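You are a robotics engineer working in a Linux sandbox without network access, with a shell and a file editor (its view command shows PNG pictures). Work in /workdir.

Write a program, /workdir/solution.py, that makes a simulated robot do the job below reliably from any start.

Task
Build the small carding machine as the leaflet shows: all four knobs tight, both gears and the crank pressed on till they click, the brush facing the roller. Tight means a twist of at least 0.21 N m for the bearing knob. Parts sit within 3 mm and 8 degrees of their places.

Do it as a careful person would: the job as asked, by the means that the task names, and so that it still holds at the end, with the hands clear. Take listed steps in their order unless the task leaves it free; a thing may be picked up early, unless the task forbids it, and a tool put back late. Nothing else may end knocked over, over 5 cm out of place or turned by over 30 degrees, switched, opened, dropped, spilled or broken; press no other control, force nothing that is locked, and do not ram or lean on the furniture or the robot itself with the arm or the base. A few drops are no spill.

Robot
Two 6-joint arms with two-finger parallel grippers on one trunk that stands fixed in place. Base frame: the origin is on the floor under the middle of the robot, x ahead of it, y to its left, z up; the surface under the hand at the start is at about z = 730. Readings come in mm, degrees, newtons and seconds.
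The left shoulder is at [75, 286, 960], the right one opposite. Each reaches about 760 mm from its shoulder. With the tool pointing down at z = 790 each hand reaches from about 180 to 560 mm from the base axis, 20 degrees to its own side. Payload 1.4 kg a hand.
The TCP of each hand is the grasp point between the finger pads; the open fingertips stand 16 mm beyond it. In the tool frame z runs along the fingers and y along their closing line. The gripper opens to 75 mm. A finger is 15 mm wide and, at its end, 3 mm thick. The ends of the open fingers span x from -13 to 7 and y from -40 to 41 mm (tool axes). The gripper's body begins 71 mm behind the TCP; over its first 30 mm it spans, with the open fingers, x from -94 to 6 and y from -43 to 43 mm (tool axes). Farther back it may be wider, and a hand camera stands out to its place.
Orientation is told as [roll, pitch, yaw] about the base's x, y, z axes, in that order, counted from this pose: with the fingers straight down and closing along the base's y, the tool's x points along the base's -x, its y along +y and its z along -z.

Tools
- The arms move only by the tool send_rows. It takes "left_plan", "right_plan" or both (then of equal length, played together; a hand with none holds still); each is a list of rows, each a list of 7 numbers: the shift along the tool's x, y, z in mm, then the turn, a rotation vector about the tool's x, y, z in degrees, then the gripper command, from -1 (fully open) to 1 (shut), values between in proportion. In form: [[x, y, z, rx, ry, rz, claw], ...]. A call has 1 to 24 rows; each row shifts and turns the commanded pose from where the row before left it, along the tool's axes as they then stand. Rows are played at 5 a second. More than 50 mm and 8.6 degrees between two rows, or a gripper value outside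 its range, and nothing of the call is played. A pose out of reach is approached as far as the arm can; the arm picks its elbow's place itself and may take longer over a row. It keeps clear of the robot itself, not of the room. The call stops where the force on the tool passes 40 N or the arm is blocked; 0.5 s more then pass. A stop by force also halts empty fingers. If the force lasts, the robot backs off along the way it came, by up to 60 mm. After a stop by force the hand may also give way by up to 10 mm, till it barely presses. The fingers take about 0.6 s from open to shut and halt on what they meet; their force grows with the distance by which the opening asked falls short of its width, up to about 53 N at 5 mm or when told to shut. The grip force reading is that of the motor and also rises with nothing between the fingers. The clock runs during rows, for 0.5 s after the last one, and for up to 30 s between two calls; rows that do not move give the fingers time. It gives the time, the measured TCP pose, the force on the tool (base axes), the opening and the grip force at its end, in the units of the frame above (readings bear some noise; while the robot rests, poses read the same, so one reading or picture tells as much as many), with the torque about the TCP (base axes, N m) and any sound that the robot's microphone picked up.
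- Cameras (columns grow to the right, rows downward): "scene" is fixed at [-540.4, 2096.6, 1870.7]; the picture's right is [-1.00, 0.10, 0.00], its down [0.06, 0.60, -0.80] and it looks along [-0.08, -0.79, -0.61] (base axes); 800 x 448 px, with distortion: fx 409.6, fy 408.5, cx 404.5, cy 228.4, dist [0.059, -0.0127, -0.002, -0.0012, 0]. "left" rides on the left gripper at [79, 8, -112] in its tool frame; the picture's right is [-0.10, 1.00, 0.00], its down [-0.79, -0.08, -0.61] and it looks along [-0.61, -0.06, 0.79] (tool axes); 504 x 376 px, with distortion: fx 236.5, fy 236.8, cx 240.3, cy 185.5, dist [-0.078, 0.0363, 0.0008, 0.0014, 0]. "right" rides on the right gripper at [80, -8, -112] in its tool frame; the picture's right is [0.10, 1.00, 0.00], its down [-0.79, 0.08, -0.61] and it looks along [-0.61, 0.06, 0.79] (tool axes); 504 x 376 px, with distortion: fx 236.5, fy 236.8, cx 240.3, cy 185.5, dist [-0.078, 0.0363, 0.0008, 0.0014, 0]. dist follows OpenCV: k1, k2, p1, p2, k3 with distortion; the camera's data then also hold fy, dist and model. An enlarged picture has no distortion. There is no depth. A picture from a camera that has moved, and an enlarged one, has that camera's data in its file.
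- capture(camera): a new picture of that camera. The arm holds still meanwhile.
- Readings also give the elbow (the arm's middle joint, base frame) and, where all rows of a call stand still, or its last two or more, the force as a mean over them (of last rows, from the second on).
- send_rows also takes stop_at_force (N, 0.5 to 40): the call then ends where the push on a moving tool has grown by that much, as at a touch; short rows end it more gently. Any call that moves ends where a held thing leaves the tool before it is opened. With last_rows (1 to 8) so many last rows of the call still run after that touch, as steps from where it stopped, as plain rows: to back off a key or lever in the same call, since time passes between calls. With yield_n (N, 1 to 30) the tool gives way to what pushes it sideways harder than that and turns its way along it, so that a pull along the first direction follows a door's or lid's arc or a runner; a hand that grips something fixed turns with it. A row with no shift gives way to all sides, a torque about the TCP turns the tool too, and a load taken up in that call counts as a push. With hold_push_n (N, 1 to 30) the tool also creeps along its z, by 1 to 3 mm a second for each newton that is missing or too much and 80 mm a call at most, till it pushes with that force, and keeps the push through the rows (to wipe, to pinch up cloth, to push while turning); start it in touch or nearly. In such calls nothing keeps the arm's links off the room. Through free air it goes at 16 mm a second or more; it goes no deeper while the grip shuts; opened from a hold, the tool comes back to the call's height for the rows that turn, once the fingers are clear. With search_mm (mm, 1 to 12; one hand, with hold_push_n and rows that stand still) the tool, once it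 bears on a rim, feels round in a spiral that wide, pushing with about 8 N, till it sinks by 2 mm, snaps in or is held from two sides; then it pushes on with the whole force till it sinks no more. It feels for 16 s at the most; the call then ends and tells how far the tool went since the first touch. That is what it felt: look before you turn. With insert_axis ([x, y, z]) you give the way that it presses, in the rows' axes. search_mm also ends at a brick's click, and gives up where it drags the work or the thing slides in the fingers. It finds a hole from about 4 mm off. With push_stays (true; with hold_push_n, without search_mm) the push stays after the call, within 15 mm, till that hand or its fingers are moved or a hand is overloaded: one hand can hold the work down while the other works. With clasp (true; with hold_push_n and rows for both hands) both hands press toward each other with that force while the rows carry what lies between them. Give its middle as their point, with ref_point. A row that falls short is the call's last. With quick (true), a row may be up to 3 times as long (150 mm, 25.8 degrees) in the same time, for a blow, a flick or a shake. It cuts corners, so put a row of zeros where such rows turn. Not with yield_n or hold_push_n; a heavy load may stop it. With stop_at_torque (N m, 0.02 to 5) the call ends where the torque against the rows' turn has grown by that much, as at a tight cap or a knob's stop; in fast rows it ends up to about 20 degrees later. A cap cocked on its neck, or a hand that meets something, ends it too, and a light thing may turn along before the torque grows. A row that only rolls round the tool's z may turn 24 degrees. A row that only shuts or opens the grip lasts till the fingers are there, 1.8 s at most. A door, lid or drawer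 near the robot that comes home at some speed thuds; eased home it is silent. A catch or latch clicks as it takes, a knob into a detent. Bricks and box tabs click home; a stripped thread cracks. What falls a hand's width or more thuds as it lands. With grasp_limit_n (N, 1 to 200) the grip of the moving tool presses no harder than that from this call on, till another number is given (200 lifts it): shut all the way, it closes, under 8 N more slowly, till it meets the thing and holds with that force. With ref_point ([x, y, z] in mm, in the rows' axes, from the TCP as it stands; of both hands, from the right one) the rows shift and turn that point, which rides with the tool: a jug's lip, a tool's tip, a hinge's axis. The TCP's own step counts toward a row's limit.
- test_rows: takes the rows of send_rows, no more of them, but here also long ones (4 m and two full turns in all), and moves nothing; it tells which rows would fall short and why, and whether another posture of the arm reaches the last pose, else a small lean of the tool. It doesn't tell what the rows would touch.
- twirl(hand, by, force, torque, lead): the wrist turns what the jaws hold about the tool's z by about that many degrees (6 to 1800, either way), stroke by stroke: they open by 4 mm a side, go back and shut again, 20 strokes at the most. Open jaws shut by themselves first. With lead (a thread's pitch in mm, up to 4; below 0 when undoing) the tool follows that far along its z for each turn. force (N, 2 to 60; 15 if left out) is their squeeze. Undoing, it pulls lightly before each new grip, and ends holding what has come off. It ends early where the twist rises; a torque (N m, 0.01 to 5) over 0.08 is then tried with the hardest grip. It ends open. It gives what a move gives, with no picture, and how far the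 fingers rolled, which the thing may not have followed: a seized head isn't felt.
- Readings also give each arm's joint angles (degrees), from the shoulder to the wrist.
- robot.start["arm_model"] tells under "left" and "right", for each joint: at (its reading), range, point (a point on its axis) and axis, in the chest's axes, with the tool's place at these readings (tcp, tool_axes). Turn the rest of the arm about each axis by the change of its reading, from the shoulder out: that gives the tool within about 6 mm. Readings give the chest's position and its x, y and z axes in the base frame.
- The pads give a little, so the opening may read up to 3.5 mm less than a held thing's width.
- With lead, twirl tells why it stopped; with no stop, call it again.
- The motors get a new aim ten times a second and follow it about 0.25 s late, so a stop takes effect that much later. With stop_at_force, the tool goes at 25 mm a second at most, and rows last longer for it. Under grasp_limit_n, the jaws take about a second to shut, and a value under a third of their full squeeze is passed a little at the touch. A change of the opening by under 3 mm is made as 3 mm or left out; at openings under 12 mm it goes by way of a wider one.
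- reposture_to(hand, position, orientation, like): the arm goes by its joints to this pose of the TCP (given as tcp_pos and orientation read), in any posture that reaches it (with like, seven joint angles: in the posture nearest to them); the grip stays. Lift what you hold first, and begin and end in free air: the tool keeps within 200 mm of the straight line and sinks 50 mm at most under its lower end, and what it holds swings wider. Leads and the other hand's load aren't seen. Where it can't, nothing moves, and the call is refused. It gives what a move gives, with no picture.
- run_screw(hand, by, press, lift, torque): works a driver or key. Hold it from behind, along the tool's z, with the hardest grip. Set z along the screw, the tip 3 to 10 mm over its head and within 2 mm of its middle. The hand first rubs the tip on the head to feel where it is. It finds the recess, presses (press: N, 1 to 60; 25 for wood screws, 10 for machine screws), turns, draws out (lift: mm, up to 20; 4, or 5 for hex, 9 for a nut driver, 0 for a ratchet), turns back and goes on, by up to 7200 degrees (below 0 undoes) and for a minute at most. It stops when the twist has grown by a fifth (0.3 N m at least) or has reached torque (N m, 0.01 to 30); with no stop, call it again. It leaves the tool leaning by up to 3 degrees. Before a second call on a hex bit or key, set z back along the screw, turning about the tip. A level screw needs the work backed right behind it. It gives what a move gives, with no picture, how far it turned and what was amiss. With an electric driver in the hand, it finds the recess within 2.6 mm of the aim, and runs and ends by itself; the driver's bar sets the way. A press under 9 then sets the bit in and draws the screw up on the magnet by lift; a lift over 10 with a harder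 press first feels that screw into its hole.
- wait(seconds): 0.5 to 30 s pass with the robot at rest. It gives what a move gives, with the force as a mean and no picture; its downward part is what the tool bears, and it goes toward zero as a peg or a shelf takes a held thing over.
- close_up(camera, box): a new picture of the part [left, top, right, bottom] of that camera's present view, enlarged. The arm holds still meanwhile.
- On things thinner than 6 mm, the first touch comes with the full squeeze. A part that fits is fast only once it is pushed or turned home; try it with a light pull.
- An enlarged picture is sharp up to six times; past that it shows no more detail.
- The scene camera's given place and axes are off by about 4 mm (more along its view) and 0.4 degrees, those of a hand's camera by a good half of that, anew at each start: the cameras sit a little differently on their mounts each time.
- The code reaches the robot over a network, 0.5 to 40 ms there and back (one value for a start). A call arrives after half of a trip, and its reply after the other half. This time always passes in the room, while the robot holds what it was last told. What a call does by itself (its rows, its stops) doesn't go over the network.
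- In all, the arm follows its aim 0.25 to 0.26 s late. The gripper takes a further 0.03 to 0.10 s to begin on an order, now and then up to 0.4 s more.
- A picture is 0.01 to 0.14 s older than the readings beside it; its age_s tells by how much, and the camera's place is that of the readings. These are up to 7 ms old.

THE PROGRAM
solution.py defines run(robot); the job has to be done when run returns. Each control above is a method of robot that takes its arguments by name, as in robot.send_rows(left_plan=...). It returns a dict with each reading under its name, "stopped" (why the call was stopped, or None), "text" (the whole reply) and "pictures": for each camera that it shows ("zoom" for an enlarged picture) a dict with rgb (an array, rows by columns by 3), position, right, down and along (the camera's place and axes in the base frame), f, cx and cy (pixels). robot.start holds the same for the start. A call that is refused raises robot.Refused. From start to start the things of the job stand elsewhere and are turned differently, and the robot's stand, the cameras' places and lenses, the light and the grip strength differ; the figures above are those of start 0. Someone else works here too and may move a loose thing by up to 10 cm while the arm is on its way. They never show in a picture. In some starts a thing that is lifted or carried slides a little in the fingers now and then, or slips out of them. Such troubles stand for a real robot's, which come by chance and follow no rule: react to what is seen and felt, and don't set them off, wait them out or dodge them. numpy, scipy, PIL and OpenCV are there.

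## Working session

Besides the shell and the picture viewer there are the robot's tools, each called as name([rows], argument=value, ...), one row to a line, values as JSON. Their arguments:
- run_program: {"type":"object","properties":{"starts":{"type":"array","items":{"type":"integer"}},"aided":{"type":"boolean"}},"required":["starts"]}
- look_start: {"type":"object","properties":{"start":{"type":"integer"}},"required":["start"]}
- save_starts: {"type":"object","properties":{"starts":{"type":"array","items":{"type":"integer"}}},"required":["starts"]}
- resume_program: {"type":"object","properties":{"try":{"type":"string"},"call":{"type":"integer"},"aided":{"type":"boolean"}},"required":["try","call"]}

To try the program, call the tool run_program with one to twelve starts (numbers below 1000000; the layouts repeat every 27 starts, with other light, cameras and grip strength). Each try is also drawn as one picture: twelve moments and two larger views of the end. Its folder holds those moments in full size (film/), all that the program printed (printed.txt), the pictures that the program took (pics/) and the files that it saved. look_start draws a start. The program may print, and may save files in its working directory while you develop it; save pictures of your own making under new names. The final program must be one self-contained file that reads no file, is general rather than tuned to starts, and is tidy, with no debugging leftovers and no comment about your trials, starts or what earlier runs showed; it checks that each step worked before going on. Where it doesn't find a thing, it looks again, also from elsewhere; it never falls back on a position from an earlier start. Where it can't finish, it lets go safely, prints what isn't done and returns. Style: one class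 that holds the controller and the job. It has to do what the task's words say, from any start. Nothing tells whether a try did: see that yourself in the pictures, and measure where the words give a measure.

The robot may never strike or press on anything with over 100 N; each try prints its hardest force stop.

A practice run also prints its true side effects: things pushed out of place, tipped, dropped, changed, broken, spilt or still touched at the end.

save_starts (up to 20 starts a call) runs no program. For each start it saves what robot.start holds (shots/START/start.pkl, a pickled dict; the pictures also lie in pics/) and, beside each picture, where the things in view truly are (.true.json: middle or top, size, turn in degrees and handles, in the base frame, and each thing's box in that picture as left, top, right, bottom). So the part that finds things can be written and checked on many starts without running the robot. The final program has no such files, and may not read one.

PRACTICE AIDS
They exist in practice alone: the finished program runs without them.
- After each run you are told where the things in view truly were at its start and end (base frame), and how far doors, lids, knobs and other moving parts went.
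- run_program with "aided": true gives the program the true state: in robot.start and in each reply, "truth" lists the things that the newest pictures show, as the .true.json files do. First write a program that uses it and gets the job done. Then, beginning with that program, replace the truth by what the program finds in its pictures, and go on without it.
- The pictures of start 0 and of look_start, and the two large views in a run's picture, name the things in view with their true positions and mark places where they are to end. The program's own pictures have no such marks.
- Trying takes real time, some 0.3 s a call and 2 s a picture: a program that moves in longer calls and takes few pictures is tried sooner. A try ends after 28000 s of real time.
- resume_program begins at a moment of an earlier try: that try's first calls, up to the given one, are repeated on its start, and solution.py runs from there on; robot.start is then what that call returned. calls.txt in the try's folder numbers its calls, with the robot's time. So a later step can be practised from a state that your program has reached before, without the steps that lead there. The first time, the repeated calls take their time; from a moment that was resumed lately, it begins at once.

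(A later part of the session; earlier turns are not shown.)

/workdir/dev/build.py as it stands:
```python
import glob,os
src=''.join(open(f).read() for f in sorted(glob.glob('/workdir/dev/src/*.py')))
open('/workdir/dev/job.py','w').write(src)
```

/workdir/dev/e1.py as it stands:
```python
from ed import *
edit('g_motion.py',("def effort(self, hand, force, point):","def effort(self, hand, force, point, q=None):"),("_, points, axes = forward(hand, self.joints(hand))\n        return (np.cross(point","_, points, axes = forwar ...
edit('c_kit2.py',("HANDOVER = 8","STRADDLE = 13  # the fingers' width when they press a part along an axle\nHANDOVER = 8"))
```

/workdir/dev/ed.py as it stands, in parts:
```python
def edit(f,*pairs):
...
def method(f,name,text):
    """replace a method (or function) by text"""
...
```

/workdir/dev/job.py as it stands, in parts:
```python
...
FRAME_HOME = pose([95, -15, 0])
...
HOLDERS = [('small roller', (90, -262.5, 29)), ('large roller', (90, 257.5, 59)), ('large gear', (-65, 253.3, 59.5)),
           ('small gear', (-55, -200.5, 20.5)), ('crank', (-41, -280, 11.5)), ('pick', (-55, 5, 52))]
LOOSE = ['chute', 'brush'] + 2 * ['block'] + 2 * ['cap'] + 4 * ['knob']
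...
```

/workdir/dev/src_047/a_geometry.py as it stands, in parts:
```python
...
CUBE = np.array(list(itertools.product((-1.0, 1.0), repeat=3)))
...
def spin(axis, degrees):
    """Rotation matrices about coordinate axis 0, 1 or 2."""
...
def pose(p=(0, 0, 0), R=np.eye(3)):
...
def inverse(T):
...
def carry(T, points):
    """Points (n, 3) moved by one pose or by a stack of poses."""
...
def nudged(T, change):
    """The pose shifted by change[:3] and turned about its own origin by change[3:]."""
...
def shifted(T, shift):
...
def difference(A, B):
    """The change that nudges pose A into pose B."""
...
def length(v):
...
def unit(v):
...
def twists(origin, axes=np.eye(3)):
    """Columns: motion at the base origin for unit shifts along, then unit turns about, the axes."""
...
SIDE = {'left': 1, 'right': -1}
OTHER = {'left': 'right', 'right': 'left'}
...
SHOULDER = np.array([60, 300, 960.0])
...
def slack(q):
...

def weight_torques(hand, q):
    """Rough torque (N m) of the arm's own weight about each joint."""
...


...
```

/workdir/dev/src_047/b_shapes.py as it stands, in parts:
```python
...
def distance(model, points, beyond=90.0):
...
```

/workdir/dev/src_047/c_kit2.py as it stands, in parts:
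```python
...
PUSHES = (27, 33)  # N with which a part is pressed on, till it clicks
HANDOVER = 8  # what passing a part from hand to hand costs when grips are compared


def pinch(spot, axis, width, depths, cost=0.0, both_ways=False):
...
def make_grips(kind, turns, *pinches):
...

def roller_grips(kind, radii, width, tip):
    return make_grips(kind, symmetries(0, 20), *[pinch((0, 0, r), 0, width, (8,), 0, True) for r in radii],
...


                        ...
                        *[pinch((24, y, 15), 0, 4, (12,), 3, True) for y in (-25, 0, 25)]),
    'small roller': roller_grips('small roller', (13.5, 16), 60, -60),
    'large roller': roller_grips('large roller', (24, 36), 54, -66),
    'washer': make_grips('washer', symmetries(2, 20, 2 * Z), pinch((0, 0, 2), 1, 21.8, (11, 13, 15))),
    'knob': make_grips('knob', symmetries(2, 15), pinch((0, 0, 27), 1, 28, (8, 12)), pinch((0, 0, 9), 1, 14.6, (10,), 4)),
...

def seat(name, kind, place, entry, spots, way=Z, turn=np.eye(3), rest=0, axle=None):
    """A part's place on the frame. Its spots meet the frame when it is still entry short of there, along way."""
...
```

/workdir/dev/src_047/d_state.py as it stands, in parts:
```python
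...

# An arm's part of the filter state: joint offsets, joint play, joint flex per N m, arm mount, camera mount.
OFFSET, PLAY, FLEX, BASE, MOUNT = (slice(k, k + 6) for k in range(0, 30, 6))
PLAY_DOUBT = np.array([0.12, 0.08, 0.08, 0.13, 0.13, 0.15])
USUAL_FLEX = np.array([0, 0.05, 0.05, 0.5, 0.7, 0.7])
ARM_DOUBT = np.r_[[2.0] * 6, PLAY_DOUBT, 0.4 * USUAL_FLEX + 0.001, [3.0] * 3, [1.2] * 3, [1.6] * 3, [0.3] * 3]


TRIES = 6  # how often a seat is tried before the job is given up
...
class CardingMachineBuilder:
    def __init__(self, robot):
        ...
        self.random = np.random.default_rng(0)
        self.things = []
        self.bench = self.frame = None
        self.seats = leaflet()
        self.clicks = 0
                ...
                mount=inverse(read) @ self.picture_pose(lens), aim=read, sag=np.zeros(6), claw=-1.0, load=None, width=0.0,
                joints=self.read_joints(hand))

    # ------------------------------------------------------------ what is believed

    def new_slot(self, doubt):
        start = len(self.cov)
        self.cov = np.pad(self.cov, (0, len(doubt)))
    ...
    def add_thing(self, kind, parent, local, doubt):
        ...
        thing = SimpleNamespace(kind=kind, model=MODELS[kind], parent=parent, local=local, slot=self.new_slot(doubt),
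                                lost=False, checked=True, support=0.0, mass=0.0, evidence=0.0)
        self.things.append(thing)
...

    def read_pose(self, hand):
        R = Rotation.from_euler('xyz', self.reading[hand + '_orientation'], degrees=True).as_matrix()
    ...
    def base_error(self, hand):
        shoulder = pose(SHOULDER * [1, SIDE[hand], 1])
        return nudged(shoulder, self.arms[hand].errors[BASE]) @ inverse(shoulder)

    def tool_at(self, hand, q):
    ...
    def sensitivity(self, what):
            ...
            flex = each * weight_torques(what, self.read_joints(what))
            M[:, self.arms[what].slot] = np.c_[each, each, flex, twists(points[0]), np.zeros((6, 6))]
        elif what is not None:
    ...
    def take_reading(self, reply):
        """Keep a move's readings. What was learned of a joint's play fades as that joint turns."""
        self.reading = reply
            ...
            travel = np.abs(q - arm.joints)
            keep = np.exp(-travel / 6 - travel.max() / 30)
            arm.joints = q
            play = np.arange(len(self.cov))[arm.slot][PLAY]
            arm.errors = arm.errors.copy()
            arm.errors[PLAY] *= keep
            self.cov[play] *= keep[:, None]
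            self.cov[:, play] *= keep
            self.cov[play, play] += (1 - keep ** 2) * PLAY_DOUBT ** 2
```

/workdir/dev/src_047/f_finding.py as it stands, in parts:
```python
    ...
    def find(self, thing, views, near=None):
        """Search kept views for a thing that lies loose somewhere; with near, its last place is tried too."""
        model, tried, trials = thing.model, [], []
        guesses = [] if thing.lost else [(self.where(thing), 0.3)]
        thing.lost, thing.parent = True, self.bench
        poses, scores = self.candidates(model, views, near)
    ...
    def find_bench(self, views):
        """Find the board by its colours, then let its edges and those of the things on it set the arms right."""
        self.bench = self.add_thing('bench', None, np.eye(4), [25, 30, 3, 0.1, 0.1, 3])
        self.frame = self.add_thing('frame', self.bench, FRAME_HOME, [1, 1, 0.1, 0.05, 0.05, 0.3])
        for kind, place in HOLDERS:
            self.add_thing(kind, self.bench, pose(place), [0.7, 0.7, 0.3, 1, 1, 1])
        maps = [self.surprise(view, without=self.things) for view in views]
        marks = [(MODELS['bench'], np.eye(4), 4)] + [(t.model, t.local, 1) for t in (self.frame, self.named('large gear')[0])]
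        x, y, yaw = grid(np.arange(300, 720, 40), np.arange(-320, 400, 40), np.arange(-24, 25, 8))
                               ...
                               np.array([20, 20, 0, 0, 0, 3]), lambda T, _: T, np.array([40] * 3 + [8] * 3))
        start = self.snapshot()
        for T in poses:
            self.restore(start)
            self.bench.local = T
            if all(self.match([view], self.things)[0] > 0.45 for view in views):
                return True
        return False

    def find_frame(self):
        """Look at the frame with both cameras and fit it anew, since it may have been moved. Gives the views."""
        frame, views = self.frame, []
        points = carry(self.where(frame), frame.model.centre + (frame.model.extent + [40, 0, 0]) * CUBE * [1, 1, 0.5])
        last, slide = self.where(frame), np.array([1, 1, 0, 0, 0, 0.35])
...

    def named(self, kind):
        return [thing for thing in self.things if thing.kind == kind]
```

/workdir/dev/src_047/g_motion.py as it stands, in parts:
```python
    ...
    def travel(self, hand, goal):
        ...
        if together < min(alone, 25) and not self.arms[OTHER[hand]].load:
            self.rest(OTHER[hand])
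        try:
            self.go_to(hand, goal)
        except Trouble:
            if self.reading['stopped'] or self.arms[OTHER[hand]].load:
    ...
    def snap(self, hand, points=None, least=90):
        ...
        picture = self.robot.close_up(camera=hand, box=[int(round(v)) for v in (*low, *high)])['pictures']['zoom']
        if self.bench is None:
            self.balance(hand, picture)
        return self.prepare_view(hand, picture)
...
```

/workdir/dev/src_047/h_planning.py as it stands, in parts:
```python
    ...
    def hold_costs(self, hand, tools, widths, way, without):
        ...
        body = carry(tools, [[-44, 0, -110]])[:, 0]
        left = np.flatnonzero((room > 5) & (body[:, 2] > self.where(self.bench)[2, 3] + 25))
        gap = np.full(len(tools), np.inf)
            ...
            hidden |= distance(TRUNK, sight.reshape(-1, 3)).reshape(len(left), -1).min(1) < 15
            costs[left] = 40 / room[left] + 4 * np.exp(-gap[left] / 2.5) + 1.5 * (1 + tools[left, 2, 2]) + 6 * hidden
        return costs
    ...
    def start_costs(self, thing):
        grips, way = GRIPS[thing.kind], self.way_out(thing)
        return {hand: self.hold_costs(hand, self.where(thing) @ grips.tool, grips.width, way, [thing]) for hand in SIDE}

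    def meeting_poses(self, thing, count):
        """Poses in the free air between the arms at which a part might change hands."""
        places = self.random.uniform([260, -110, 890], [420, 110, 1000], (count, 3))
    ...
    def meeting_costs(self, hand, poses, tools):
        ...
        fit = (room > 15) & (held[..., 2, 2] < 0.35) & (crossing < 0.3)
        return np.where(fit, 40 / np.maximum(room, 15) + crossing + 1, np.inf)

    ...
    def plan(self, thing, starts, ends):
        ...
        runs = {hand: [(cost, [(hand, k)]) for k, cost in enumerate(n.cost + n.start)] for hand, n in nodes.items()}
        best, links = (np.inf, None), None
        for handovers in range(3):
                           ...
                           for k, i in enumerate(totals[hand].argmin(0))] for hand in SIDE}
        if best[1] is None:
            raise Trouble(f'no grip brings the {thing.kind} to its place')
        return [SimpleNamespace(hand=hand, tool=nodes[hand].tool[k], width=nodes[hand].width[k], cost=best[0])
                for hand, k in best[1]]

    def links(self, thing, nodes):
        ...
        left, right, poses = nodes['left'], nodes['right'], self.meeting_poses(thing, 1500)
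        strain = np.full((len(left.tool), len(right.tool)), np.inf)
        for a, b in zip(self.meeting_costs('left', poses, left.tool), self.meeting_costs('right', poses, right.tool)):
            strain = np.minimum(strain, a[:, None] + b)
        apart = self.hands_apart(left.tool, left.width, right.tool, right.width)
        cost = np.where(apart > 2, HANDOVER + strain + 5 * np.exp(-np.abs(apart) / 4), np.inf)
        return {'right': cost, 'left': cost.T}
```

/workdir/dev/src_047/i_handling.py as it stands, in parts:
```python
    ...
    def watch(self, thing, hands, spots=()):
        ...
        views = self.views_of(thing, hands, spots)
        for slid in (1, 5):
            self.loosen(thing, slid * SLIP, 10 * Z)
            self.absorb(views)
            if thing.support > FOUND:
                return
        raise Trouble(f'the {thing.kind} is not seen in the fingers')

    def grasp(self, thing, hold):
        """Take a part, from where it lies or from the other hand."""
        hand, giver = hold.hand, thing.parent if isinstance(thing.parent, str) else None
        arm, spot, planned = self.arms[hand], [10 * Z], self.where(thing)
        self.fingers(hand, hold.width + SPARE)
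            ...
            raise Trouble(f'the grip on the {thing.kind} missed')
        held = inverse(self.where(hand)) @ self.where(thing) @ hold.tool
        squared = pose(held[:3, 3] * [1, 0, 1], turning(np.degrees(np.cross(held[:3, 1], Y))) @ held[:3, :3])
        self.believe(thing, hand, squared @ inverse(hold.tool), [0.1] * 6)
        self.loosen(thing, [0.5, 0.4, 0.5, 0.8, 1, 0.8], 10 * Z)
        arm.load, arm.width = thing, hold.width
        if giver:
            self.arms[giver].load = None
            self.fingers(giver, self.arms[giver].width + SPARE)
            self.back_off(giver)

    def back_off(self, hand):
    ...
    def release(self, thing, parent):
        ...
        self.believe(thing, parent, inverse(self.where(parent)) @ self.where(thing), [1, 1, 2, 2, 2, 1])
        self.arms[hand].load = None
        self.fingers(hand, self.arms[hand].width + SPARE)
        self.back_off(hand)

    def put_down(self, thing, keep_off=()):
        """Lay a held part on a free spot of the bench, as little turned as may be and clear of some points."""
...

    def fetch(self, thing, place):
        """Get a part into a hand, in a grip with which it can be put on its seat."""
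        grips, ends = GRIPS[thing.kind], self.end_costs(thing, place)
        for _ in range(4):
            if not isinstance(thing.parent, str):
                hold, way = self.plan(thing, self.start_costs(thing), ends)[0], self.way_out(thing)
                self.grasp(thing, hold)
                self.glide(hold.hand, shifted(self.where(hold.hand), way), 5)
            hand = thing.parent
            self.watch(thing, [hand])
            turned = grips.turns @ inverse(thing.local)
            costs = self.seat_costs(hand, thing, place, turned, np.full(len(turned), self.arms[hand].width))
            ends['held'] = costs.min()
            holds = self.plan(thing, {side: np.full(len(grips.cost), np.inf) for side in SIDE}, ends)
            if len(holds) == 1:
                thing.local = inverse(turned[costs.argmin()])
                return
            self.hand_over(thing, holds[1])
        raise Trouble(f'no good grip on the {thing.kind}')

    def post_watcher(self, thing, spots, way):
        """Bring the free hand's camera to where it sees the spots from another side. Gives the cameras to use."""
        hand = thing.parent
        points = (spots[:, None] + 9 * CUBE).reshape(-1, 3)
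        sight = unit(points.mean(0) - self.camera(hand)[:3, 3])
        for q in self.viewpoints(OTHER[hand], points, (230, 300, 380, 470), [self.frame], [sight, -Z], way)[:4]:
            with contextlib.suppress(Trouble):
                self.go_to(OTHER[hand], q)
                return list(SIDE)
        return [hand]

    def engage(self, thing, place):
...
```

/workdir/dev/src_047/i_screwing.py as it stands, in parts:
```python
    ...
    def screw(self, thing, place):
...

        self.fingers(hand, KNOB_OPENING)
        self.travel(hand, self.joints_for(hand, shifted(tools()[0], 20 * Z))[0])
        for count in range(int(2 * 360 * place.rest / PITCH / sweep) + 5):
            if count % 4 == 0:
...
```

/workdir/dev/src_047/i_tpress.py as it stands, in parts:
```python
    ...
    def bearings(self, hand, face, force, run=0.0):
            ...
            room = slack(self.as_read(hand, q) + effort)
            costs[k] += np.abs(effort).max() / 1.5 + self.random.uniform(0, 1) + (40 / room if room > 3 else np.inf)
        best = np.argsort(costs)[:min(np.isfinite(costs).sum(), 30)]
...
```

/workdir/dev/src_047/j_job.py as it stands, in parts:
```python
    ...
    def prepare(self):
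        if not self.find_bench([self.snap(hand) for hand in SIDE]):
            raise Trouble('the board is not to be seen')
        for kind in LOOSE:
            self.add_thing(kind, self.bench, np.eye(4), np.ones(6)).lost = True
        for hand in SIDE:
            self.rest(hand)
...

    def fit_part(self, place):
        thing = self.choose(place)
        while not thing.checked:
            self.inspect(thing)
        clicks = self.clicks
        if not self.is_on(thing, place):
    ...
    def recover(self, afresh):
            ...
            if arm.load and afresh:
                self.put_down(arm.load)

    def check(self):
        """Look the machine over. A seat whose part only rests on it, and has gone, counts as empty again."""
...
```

```bash
cd /workdir/dev; cat > /tmp/e.py <<'E'
from ed import *
# ---- drift
edit('d_state.py',
("""# An arm's part of the filter state: joint offsets, joint play, joint flex per N m, arm mount, camera mount.
OFFSET, PLAY, FLEX, BASE, MOUNT = (slice(k, k + 6) for k in range(0, 30, 6))
PLAY_DOUBT = np.array([0.12, 0.08, 0.08, 0.13, 0.13, 0.15])
USUAL_FLEX = np.array([0, 0.05, 0.05, 0.5, 0.7, 0.7])
ARM_DOUBT = np.r_[[2.0] * 6, PLAY_DOUBT, 0.4 * USUAL_FLEX + 0.001, [3.0] * 3, [1.2] * 3, [1.6] * 3, [0.3] * 3]

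""","""# An arm's part of the filter state: joint offsets, joint flex per N m, arm mount, camera mount, and what holds
# for the present posture only: the joints' play and a shift of the tool.
OFFSET, FLEX, BASE, MOUNT, PLAY, SHIFT = (slice(k, k + 6) for k in range(0, 36, 6))
PASSING = slice(PLAY.start, None)
USUAL_FLEX = np.array([0, 0.05, 0.05, 0.5, 0.7, 0.7])
ARM_DOUBT = np.r_[[1.5, 1.5, 1.5, 3, 3, 3], 0.4 * USUAL_FLEX + 0.001, [3.0] * 3, [1.2] * 3, [1.6] * 3, [0.3] * 3,
                  [0.1, 0.07, 0.07, 0.13, 0.13, 0.15], [1.1] * 3]
"""),
("""        shoulder = pose(SHOULDER * [1, SIDE[hand], 1])
        return nudged(shoulder, self.arms[hand].errors[BASE]) @ inverse(shoulder)
""","""        shoulder, errors = pose(SHOULDER * [1, SIDE[hand], 1]), self.arms[hand].errors
        return shifted(nudged(shoulder, errors[BASE]), errors[SHIFT]) @ inverse(shoulder)
"""),
("np.c_[each, each, flex, twists(points[0]), np.zeros((6, 6))]","np.c_[each, flex, twists(points[0]), np.zeros((6, 6)), each, np.eye(6, 3)]"),
("""    def read_pose(self, hand):""","""    def mistrust(self, hand):
        \"\"\"Allow for the tool standing much farther from its readings than is usual.\"\"\"
        entries = np.arange(len(self.cov))[self.arms[hand].slot][PASSING]
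        self.cov[entries, entries] += np.square(4 * ARM_DOUBT[PASSING])

    def read_pose(self, hand):"""),
("What was learned of a joint's play fades as that joint turns.","What was learned for one posture fades as the joints turn."),
("""            keep = np.exp(-travel / 6 - travel.max() / 30)
            arm.joints = q
            play = np.arange(len(self.cov))[arm.slot][PLAY]
            arm.errors = arm.errors.copy()
            arm.errors[PLAY] *= keep
            self.cov[play] *= keep[:, None]
            self.cov[:, play] *= keep
            self.cov[play, play] += (1 - keep ** 2) * PLAY_DOUBT ** 2
""","""            keep = np.exp(-np.r_[travel / 6 + travel.max() / 30, [travel[:3].max() / 60] * 3])
            entries = np.arange(len(self.cov))[arm.slot][PASSING]
            arm.joints, arm.errors = q, arm.errors.copy()
            arm.errors[PASSING] *= keep
            self.cov[entries] *= keep[:, None]
            self.cov[:, entries] *= keep
            self.cov[entries, entries] += (1 - keep ** 2) * ARM_DOUBT[PASSING] ** 2
"""),
("lost=False, checked=True, support","lost=False, checked=True, left_at=None, support"),
("""        self.things = []
        self.bench = self.frame = None
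""","""        self.things = []
"""),
("""                joints=self.read_joints(hand))
""","""                joints=self.read_joints(hand))
        self.bench = self.add_thing('bench', None, np.eye(4), [25, 30, 3, 0.1, 0.1, 3])
        self.frame = self.add_thing('frame', self.bench, FRAME_HOME, [1, 1, 0.1, 0.05, 0.05, 0.3])
        for kind, place in HOLDERS:
            self.add_thing(kind, self.bench, pose(place), [0.7, 0.7, 0.3, 1, 1, 1])
"""),
("lost=False, checked=True, left_at","lost=True, checked=True, left_at"),
)
method('e_vision.py','absorb','''
    def attempt(self, views, things, least):
        """Match things to views, and keep the outcome only if its support is at least so high."""
        before = self.snapshot()
        support, mass = self.match(views, things)
        if support < least or mass < 5:
            self.restore(before)
        return support, mass

    def absorb(self, views):
        """Update all beliefs by new views: first on what is well known, then thing by thing."""
        present = [t for t in self.things if not t.lost]
        for thing in present:
            thing.support = thing.mass = 0.0
        vague = [self.with_riders(t) for t in present
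                 if isinstance(t.parent, str) or t.parent is not None and self.doubt(t) > 3]
        firm = [t for t in present if not any(t is other for group in vague for other in group)]
        before = self.snapshot()
        support, mass = self.attempt(views, firm, 0.45)
        if support < FOUND and mass > 60:
            usual = self.snapshot()
            self.restore(before)
            for hand in {view.hand for view in views}:
                self.mistrust(hand)
            if self.match(views, firm)[0] < max(support + 0.05, 0.45):
                self.restore(usual)
        for group in vague:
            self.attempt(views, group, 0.45)
''')
edit('g_motion.py',("        if self.bench is None:\n","        if self.bench.lost:\n"))
edit('f_finding.py',
("""        self.bench = self.add_thing('bench', None, np.eye(4), [25, 30, 3, 0.1, 0.1, 3])
        self.frame = self.add_thing('frame', self.bench, FRAME_HOME, [1, 1, 0.1, 0.05, 0.05, 0.3])
        for kind, place in HOLDERS:
            self.add_thing(kind, self.bench, pose(place), [0.7, 0.7, 0.3, 1, 1, 1])
        maps = [self.surprise(view, without=self.things) for view in views]
""","""        maps = [self.surprise(view) for view in views]
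"""),
("""        start = self.snapshot()
        for T in poses:
            self.restore(start)
            self.bench.local = T
            if all(self.match([view], self.things)[0] > 0.45 for view in views):
                return True
        return False
""","""        start = self.snapshot()
        for T in poses:
            self.bench.local = T
            for thing in self.things:
                thing.lost = False
            if all(self.match([view], self.things)[0] > 0.45 for view in views):
                return True
            self.restore(start)
        for thing in self.things:
            thing.lost = True
        return False
"""),
("""        \"\"\"Search kept views for a thing that lies loose somewhere; with near, its last place is tried too.\"\"\"
        model, tried, trials = thing.model, [], []
        guesses = [] if thing.lost else [(self.where(thing), 0.3)]
""","""        \"\"\"Search kept views for a loose thing: by its colours, where it was last, and where a hand left it.\"\"\"
        model, tried, trials = thing.model, [], []
        guesses = [] if thing.lost else [(self.where(thing), 0.3)]
        if thing.left_at:
            guesses.append((self.where(thing.left_at[0]) @ thing.left_at[1], 0.3))
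"""),
)
edit('j_job.py',("""        if not self.find_bench([self.snap(hand) for hand in SIDE]):
            raise Trouble('the board is not to be seen')
        for kind in LOOSE:
            self.add_thing(kind, self.bench, np.eye(4), np.ones(6)).lost = True
""","""        \"\"\"Find the board, turning the arms to other sides if need be, and then the parts on it.\"\"\"
        swings = [25, 50, 5]
        while not self.find_bench([self.snap(hand) for hand in SIDE]):
            if not swings:
                raise Trouble('the board is not to be seen')
            swing = swings.pop(0)
            for hand in SIDE:
                with contextlib.suppress(Trouble):
                    self.go_to(hand, self.rest_joints(hand) + swing * np.eye(6)[0])
        for kind in LOOSE:
            self.add_thing(kind, self.bench, np.eye(4), np.ones(6))
"""),
("""    def fit_part(self, place):
        thing = self.choose(place)
        while not thing.checked:
            self.inspect(thing)
""","""    def fit_part(self, place):
        self.stage(place)
        thing = self.choose(place)
        self.make_sure(thing)
"""),
("""                self.put_down(arm.load)

    def check""","""                self.put_down(arm.load)

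    def check"""))
edit('f_finding.py',("""    def named(self, kind):""","""    def make_sure(self, thing):
        \"\"\"Inspect a part till it has been seen from close by.\"\"\"
        for _ in range(3):
            if not thing.checked:
                self.inspect(thing)

    def named(self, kind):"""))
# ---- grips
method('c_kit2.py','roller_grips','')
edit('c_kit2.py',
("""    'small roller': roller_grips('small roller', (13.5, 16), 60, -60),
    'large roller': roller_grips('large roller', (24, 36), 54, -66),
""","""    'small roller': make_grips('small roller', symmetries(0, 20), pinch((0, 0, 0), 1, 43, (4, 8), 2),
                               *[pinch((0, 0, r), 0, 60, (8,), 0, True) for r in (13.5, 16)]),
    'large roller': make_grips('large roller', symmetries(0, 20), pinch((-67, 0, 0), 1, 7, (6,), LAST_RESORT),
                               *[pinch((0, 0, r), 0, 54, (8,), 0, True) for r in (24, 36)]),
"""),
("""are compared
""","""are compared
LAST_RESORT = 60  # the cost of a grip that only serves to bring a part nearer; it has to close from above and below
"""))
edit('h_planning.py',
("left = np.flatnonzero((room > 5) &","left = np.flatnonzero((room > 7) &"),
("costs[left] = 40 / room[left] + 4 * np.exp(-gap[left] / 2.5) + 1.5 * (1 + tools[left, 2, 2]) + 6 * hidden",
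 "costs[left] = strain(room[left]) + 4 * np.exp(-gap[left] / 2.5) + 1.5 * (1 + tools[left, 2, 2]) + 6 * hidden"),
("""        grips, way = GRIPS[thing.kind], self.way_out(thing)
        return {hand: self.hold_costs(hand, self.where(thing) @ grips.tool, grips.width, way, [thing]) for hand in SIDE}
""","""        grips, way = GRIPS[thing.kind], self.way_out(thing)
        tools = self.where(thing) @ grips.tool
        droops = np.where((grips.cost >= LAST_RESORT) & (np.abs(tools[:, 2, 1]) < 0.97), np.inf, 0)
        return {hand: self.hold_costs(hand, tools, grips.width, way, [thing]) + droops for hand in SIDE}
"""),
("return np.where(fit, 40 / np.maximum(room, 15) + crossing + 1, np.inf)","return np.where(fit, strain(np.maximum(room, 15)) + crossing + 1, np.inf)"),
("""        \"\"\"The cheapest run of holds (hand, tool pose on the part, width) that brings a part to its seat.\"\"\"""",
 """        \"\"\"The cheapest run of holds (hand, tool pose on the part, width) that brings a part to its seat, if any.\"\"\""""),
("best, links = (np.inf, None), None","best, links = (LAST_RESORT, []), None"),
("""        if best[1] is None:
            raise Trouble(f'no grip brings the {thing.kind} to its place')
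""",""),
("width=nodes[hand].width[k], cost=best[0])\n                for hand, k in best[1]]","width=nodes[hand].width[k], cost=best[0])\n                for hand, k in best[1]]"),
("        strain = np.full((len(left.tool)","        effort = np.full((len(left.tool)"),
("strain = np.minimum(strain, a[:, None] + b)","effort = np.minimum(effort, a[:, None] + b)"),
("HANDOVER + strain + 5","HANDOVER + effort + 5"),
)
edit('a_geometry.py',("def weight_torques(","""def strain(room):
    \"\"\"The cost of working with little room: an arm that is nearly stretched follows its aim badly.\"\"\"
    return 25 / room + (19 / room) ** 4


def weight_torques("""))
edit('i_tpress.py',("(40 / room if room > 3 else np.inf)","(40 / room if room > 3 else np.inf)"))
# ---- handling
edit('i_handling.py',
("""        for slid in (1, 5):
            self.loosen(thing, slid * SLIP, 10 * Z)
            self.absorb(views)
            if thing.support > FOUND:
                return
""","""        for slid in (1, 4, 8):
            self.loosen(thing, slid * SLIP, 10 * Z)
            self.absorb(views)
            if thing.support > FOUND:
                return
            self.mistrust(thing.parent)
"""),
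("""        self.arms[hand].load = None
        self.fingers(hand, self.arms[hand].width + SPARE)
        self.back_off(hand)
""","""        self.arms[hand].load, thing.left_at = None, (parent, thing.local)
        self.fingers(hand, self.arms[hand].width + SPARE)
        self.back_off(hand)
"""),
("""        \"\"\"Take a part, from where it lies or from the other hand.\"\"\"
        hand, giver = hold.hand, thing.parent if isinstance(thing.parent, str) else None
""","""        \"\"\"Take a part from the other hand, or take it up from where it lies.\"\"\"
        hand, giver = hold.hand, thing.parent if isinstance(thing.parent, str) else None
"""),
("""        held = inverse(self.where(hand)) @ self.where(thing) @ hold.tool
""","""        way, held = self.way_out(thing), inverse(self.where(hand)) @ self.where(thing) @ hold.tool
"""),
("""        arm.load, arm.width = thing, hold.width
        if giver:
            self.arms[giver].load = None
            self.fingers(giver, self.arms[giver].width + SPARE)
            self.back_off(giver)
""","""        arm.load, arm.width, thing.left_at = thing, hold.width, None
        if giver:
            self.arms[giver].load = None
            self.fingers(giver, self.arms[giver].width + SPARE)
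            self.back_off(giver)
        else:
            self.glide(hand, shifted(self.where(hand), way), 5)
        self.watch(thing, [hand])
"""))
method('i_handling.py','put_down','''
    def free_spots(self, model, sides, keep_off):
        """Poses at which a part can lie on the board with room round it, off the frame at the poses keep_off."""
        bench, set_down, count = self.where(self.bench), self.heights(), 2500
        R = spin(2, self.random.uniform(0, 360, count)) @ sides[self.random.integers(len(sides), size=count)]
        places = carry(bench, self.random.uniform([-160, -430, 0], [160, 430, 0], (count, 3)))
        poses = set_down(model, pose(places, R) @ pose(-model.centre), np.zeros(count, int))
        poses = poses[(np.abs(carry(inverse(bench) @ poses, model.cloud)[..., :2]) < [160, 435]).all((1, 2))]
        for shift in [0 * X, *spin(2, np.arange(0, 360, 45)) @ (24 * X)]:
            poses = poses[set_down(model, shifted(poses, shift), np.ones(len(poses), int))[:, 2, 3] < poses[:, 2, 3] + 1]
        return poses[self.frame_gaps(model, poses, keep_off) > 30]

    def frame_gaps(self, model, poses, frames):
        """How far a part at each of some poses stays from the frame at all of some other poses."""
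        gaps = np.full(len(poses), np.inf)
        for T in frames:
            points = carry(inverse(T) @ poses, model.cloud[::3])
            gaps = np.minimum(gaps, distance(self.frame.model, points.reshape(-1, 3)).reshape(points.shape[:2]).min(1))
        return gaps

    def put_down(self, thing, sides=None, keep_off=()):
        """Lay a held part on a free spot in easy reach, on one of the given sides or else little turned."""
        hand = thing.parent
        if sides is None:
            sides = Rotation.create_group('O').as_matrix()
            sides = sides[np.argsort(-(sides[:, 2] @ self.where(thing)[2, :3]))[:8]]
        poses = self.free_spots(thing.model, sides, keep_off)
        tools = poses @ inverse(thing.local)
        costs = self.hold_costs(hand, tools, np.full(len(tools), self.arms[hand].width), 40 * Z, [thing])
        costs += 3 * (1 - poses[:, 2, 2]) + np.abs(poses[:, 0, 3] - 420) / 40
        costs += length(difference(tools, self.where(hand)[None])) / 150
        if not np.isfinite(costs).any():
            raise Trouble(f'there is no free spot for the {thing.kind}')
        goal = poses[costs.argmin()]
        self.travel(hand, self.joints_for(hand, shifted(goal, 25 * Z) @ inverse(thing.local))[0])
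        self.watch(thing, [hand])
        self.settle(hand, shifted(goal, 6 * Z) @ inverse(thing.local), carry(thing.local, [thing.model.centre]), 2.5)
        self.glide(hand, shifted(goal, -2 * Z) @ inverse(thing.local), 3)
        self.release(thing, self.bench)
        thing.checked = False

    def relocate(self, thing, keep_off=()):
        """Take a part up with the easiest grip and lay it down elsewhere, on the same side."""
        self.make_sure(thing)
        grips, starts, side = GRIPS[thing.kind], self.start_costs(thing), self.where(thing)[None, :3, :3]
        hand = min(SIDE, key=lambda hand: (grips.cost + starts[hand]).min())
        best = (grips.cost + starts[hand]).argmin()
        if np.isinf(starts[hand][best]):
            raise Trouble(f'the {thing.kind} is out of reach')
        self.grasp(thing, SimpleNamespace(hand=hand, tool=grips.tool[best], width=grips.width[best]))
        self.put_down(thing, side, keep_off)
''')
method('i_handling.py','fetch','''
    def fetch(self, thing, place):
        """Get a part into a hand, in a grip with which it can be put on its seat."""
        grips, ends = GRIPS[thing.kind], self.end_costs(thing, place)
        if all(np.isinf(costs).all() for costs in ends.values()):
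            raise Trouble(f'the place of the {place.name} is out of reach')
        if isinstance(thing.parent, str):
            self.watch(thing, [thing.parent])
        for _ in range(6):
            hand = thing.parent
            if not isinstance(hand, str):
                self.make_sure(thing)
                holds = self.plan(thing, self.start_costs(thing), ends)
                if holds:
                    self.grasp(thing, holds[0])
                else:
                    self.relocate(thing)
                continue
            turned = grips.turns @ inverse(thing.local)
            costs = self.seat_costs(hand, thing, place, turned, np.full(len(turned), self.arms[hand].width))
            ends['held'] = costs.min()
            holds = self.plan(thing, {side: np.full(len(grips.cost), np.inf) for side in SIDE}, ends)
            if len(holds) == 1:
                thing.local = inverse(turned[costs.argmin()])
                return
            if holds:
                self.hand_over(thing, holds[1])
            else:
                self.put_down(thing)
        raise Trouble(f'there is no good grip on the {thing.kind}')
''')
edit('i_screwing.py',("""        self.fingers(hand, KNOB_OPENING)
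        self.travel(hand, self.joints_for(hand, shifted(tools()[0], 20 * Z))[0])
""","""        self.rest(OTHER[hand])
        self.fingers(hand, KNOB_OPENING)
        self.travel(hand, self.joints_for(hand, shifted(tools()[0], 20 * Z))[0])
"""))
edit('c_kit2.py',("""def seat(name,""","""# The frame is drawn along the board by its near studs.
NEAR_STUDS = np.array([[-40, 108, 0], [-40, -108, 0.0]])
STUD_GRIPS = np.array([turn @ tool for turn in symmetries(2, 20) for z in (88, 108) for tool, _, _ in pinch((0, 0, z), 1, 6, (12,))])


def seat(name,"""))
open('/workdir/dev/src/i_udrag.py','w').write('''

    # ------------------------------------------------------------ moving the frame

    def station(self, place):
        """Where the frame should stand for a seat to be in reach; None if it may stay.

        For the parts that lie across the far rail, a distant frame comes as near as the holders let it, with its
        left end first. For the rest it goes back to where it stood, or nearly so.
        """
        bench = self.where(self.bench)
        ahead = (bench @ FRAME_HOME)[0, 3]
        if max(ahead, self.where(self.frame)[0, 3]) < 560 or self.seats.index(place) > self.seats.index(self.seat_of('knob')):
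            return None
        if self.seats.index(place) >= self.seats.index(self.seat_of('washer')):
            return bench @ shifted(FRAME_HOME, -np.interp(ahead, (535, 585), (0, 28)) * X)
        nearer, turn = (np.interp(ahead, (535, 585, 635, 685), values) for values in ((0, 55, 58, 48), (0, 14, 24, 36)))
        return bench @ nudged(FRAME_HOME, [-nearer, 0, 0, 0, 0, turn])

    def seat_of(self, kind):
        return next(place for place in self.seats if place.kind == kind)

    def stage(self, place):
        """Bring the frame to its station for a seat, one end at a time, with the loose parts out of its way."""
        goal = self.station(place)
        if goal is None or any(arm.load for arm in self.arms.values()) or place.kind == 'knob':
            return
        for tolerance in (14, 8, 8, 8, 10, 12):
            start = self.where(self.frame)
            misses = (carry(goal, NEAR_STUDS) - carry(start, NEAR_STUDS)) @ goal[:3, 0]
            if np.abs(misses).max() < tolerance:
                return
            sweep = nudged(start, np.outer([0.35, 0.7, 1], difference(start, goal)))
            for thing in self.things:
                if thing.kind in LOOSE and thing.parent is self.bench and not thing.lost:
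                    if self.frame_gaps(thing.model, self.where(thing)[None], sweep)[0] < 18:
                        self.relocate(thing, sweep)
            end = np.where(np.abs(misses) < tolerance, np.inf, np.abs(misses)).argmin()
            self.drag(NEAR_STUDS[end], (misses[end] + 0.13 * misses[1 - end]) * unit(goal[:3, 0] + start[:3, 0]))
            self.find_frame()

    def stud_grip(self, stud, way):
        """The hand, and its tool pose on the frame, with which a stud is best drawn along way."""
        grips, options = pose(stud) @ STUD_GRIPS, []
        tools, widths = self.where(self.frame) @ grips, np.full(len(grips), 6.0)
        for hand in SIDE:
            costs = np.maximum(self.hold_costs(hand, tools, widths, 0 * Z, ()),
                               self.hold_costs(hand, shifted(tools, way), widths, -way, self.with_riders(self.frame)))
            for k in np.flatnonzero(np.isfinite(costs)):
                q = self.joints_for(hand, shifted(tools[k], way))[0]
                effort = self.effort(hand, DRAG * unit(way), tools[k, :3, 3] + way, q)
                if slack(self.as_read(hand, q) + 1.5 * effort) > 10:
                    options.append((costs[k] + np.abs(effort).max() / 2 + grips[k, 2, 3] / 8, hand, grips[k]))
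        if not options:
            raise Trouble('there is no hold on the frame')
        return min(options, key=lambda option: option[0])[1:]

    def drag(self, stud, way):
        """Take the frame by a stud and draw that end of it along way, with as much force as that turns out to need."""
        frame = self.frame
        hand, grip = self.stud_grip(stud, way)
        self.fingers(hand, 6 + SPARE)
        self.travel(hand, self.joints_for(hand, self.where(frame) @ grip @ pose(-BACK_OFF * Z))[0])
        for back in (BACK_OFF, 0):
            self.absorb([self.snap(hand, (self.where(frame) @ grip)[:3, 3] + 70 * CUBE)])
            self.settle(hand, self.where(frame) @ grip @ pose(-back * Z), [12 * Z], 1.5 + back / 10)
        self.fingers(hand, 0)
        start = self.where(hand)
        if self.holds(hand, 6):
            goal, force, count = shifted(start, way), DRAG * unit(way), int(length(way) / 5) + 3
            line = shifted(start, np.outer(np.linspace(0, 1, count), way))
            for _ in range(4):
                effort = self.effort(hand, force, line[-1, :3, 3], self.joints_for(hand, line[-1])[0])
                moving = self.trace(hand, line, np.outer(np.minimum(np.arange(1, len(line) + 1) / 3, 1), effort) if len(line) > 2 else effort)
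                left = (goal - self.where(hand))[:3, 3] * [1, 1, 0]
                if not moving or left @ unit(way) < 4:
                    break
                force, line = force + 0.25 * left * min(1, 12 / length(left)), np.array([goal] * 2)
            self.ease(hand, self.where(hand))
        pivot = carry(self.where(frame), [stud * [0, -0.7, 0]])[0]
        before, after = (unit((T[:3, 3] - pivot) * [1, 1, 0]) for T in (start, self.where(hand)))
        turned = pose(pivot, spin(2, np.degrees(np.arcsin(np.cross(before, after)[2])))) @ pose(-pivot) @ self.where(frame)
        self.believe(frame, self.bench, inverse(self.where(self.bench)) @ turned, [5, 4, 0, 0, 0, 3])
        self.fingers(hand, 6 + SPARE)
        self.back_off(hand)
''')
edit('c_kit2.py',("HANDOVER = 8","DRAG = 6  # N with which a hand starts to draw one end of the frame\nHANDOVER = 8"))
E
python3 /tmp/e.py && python3 build.py && python3 -c "import job" && grep -n "PLAY\b" *.py | grep -v "^job" | head
```

```text
Traceback (most recent call last):
  File "/tmp/e.py", line 1, in <module>
    from ed import *
ModuleNotFoundError: No module named 'ed'
```

```bash
cd /workdir/dev && ls && wc -l src/*.py && wc -l /tmp/e.py
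```

```text
__pycache__
ba.py
base.py
body.py
build.py
c2.py
c3.py
cams22.pkl
cams_047_start12.pkl
cams_047_start25.pkl
col.py
dbg.py
e1.py
ed.py
feas.py
feas2.py
job.py
kin.py
kinfit.py
kinfit2.py
lg.sh
m1.pkl
m1.py
m2.pkl
m2.py
m3.py
measure.py
o1
o2
see.py
sheet.py
src
src_047
st
t1.py
t10.py
t11.py
t12.py
t13.py
t14.py
t2.py
t3.py
t4.py
t5.py
t6.py
t7.py
t8.py
t9.py
tones.pkl
tracing.py
tri.py
truth.py
x1.py
   198 src/a_geometry.py
   172 src/b_shapes.py
   132 src/c_kit.py
    97 src/c_kit2.py
   166 src/d_state.py
   257 src/e_vision.py
   227 src/f_finding.py
   305 src/g_motion.py
   127 src/h_planning.py
   223 src/i_handling.py
    61 src/i_screwing.py
    72 src/i_tpress.py
   126 src/j_job.py
  2163 total
433 /tmp/e.py
```

```bash
cd /workdir/dev && PYTHONPATH=/workdir/dev python3 /tmp/e.py && python3 build.py && python3 -c "import job" && wc -l job.py
```

```text
2331 job.py
```

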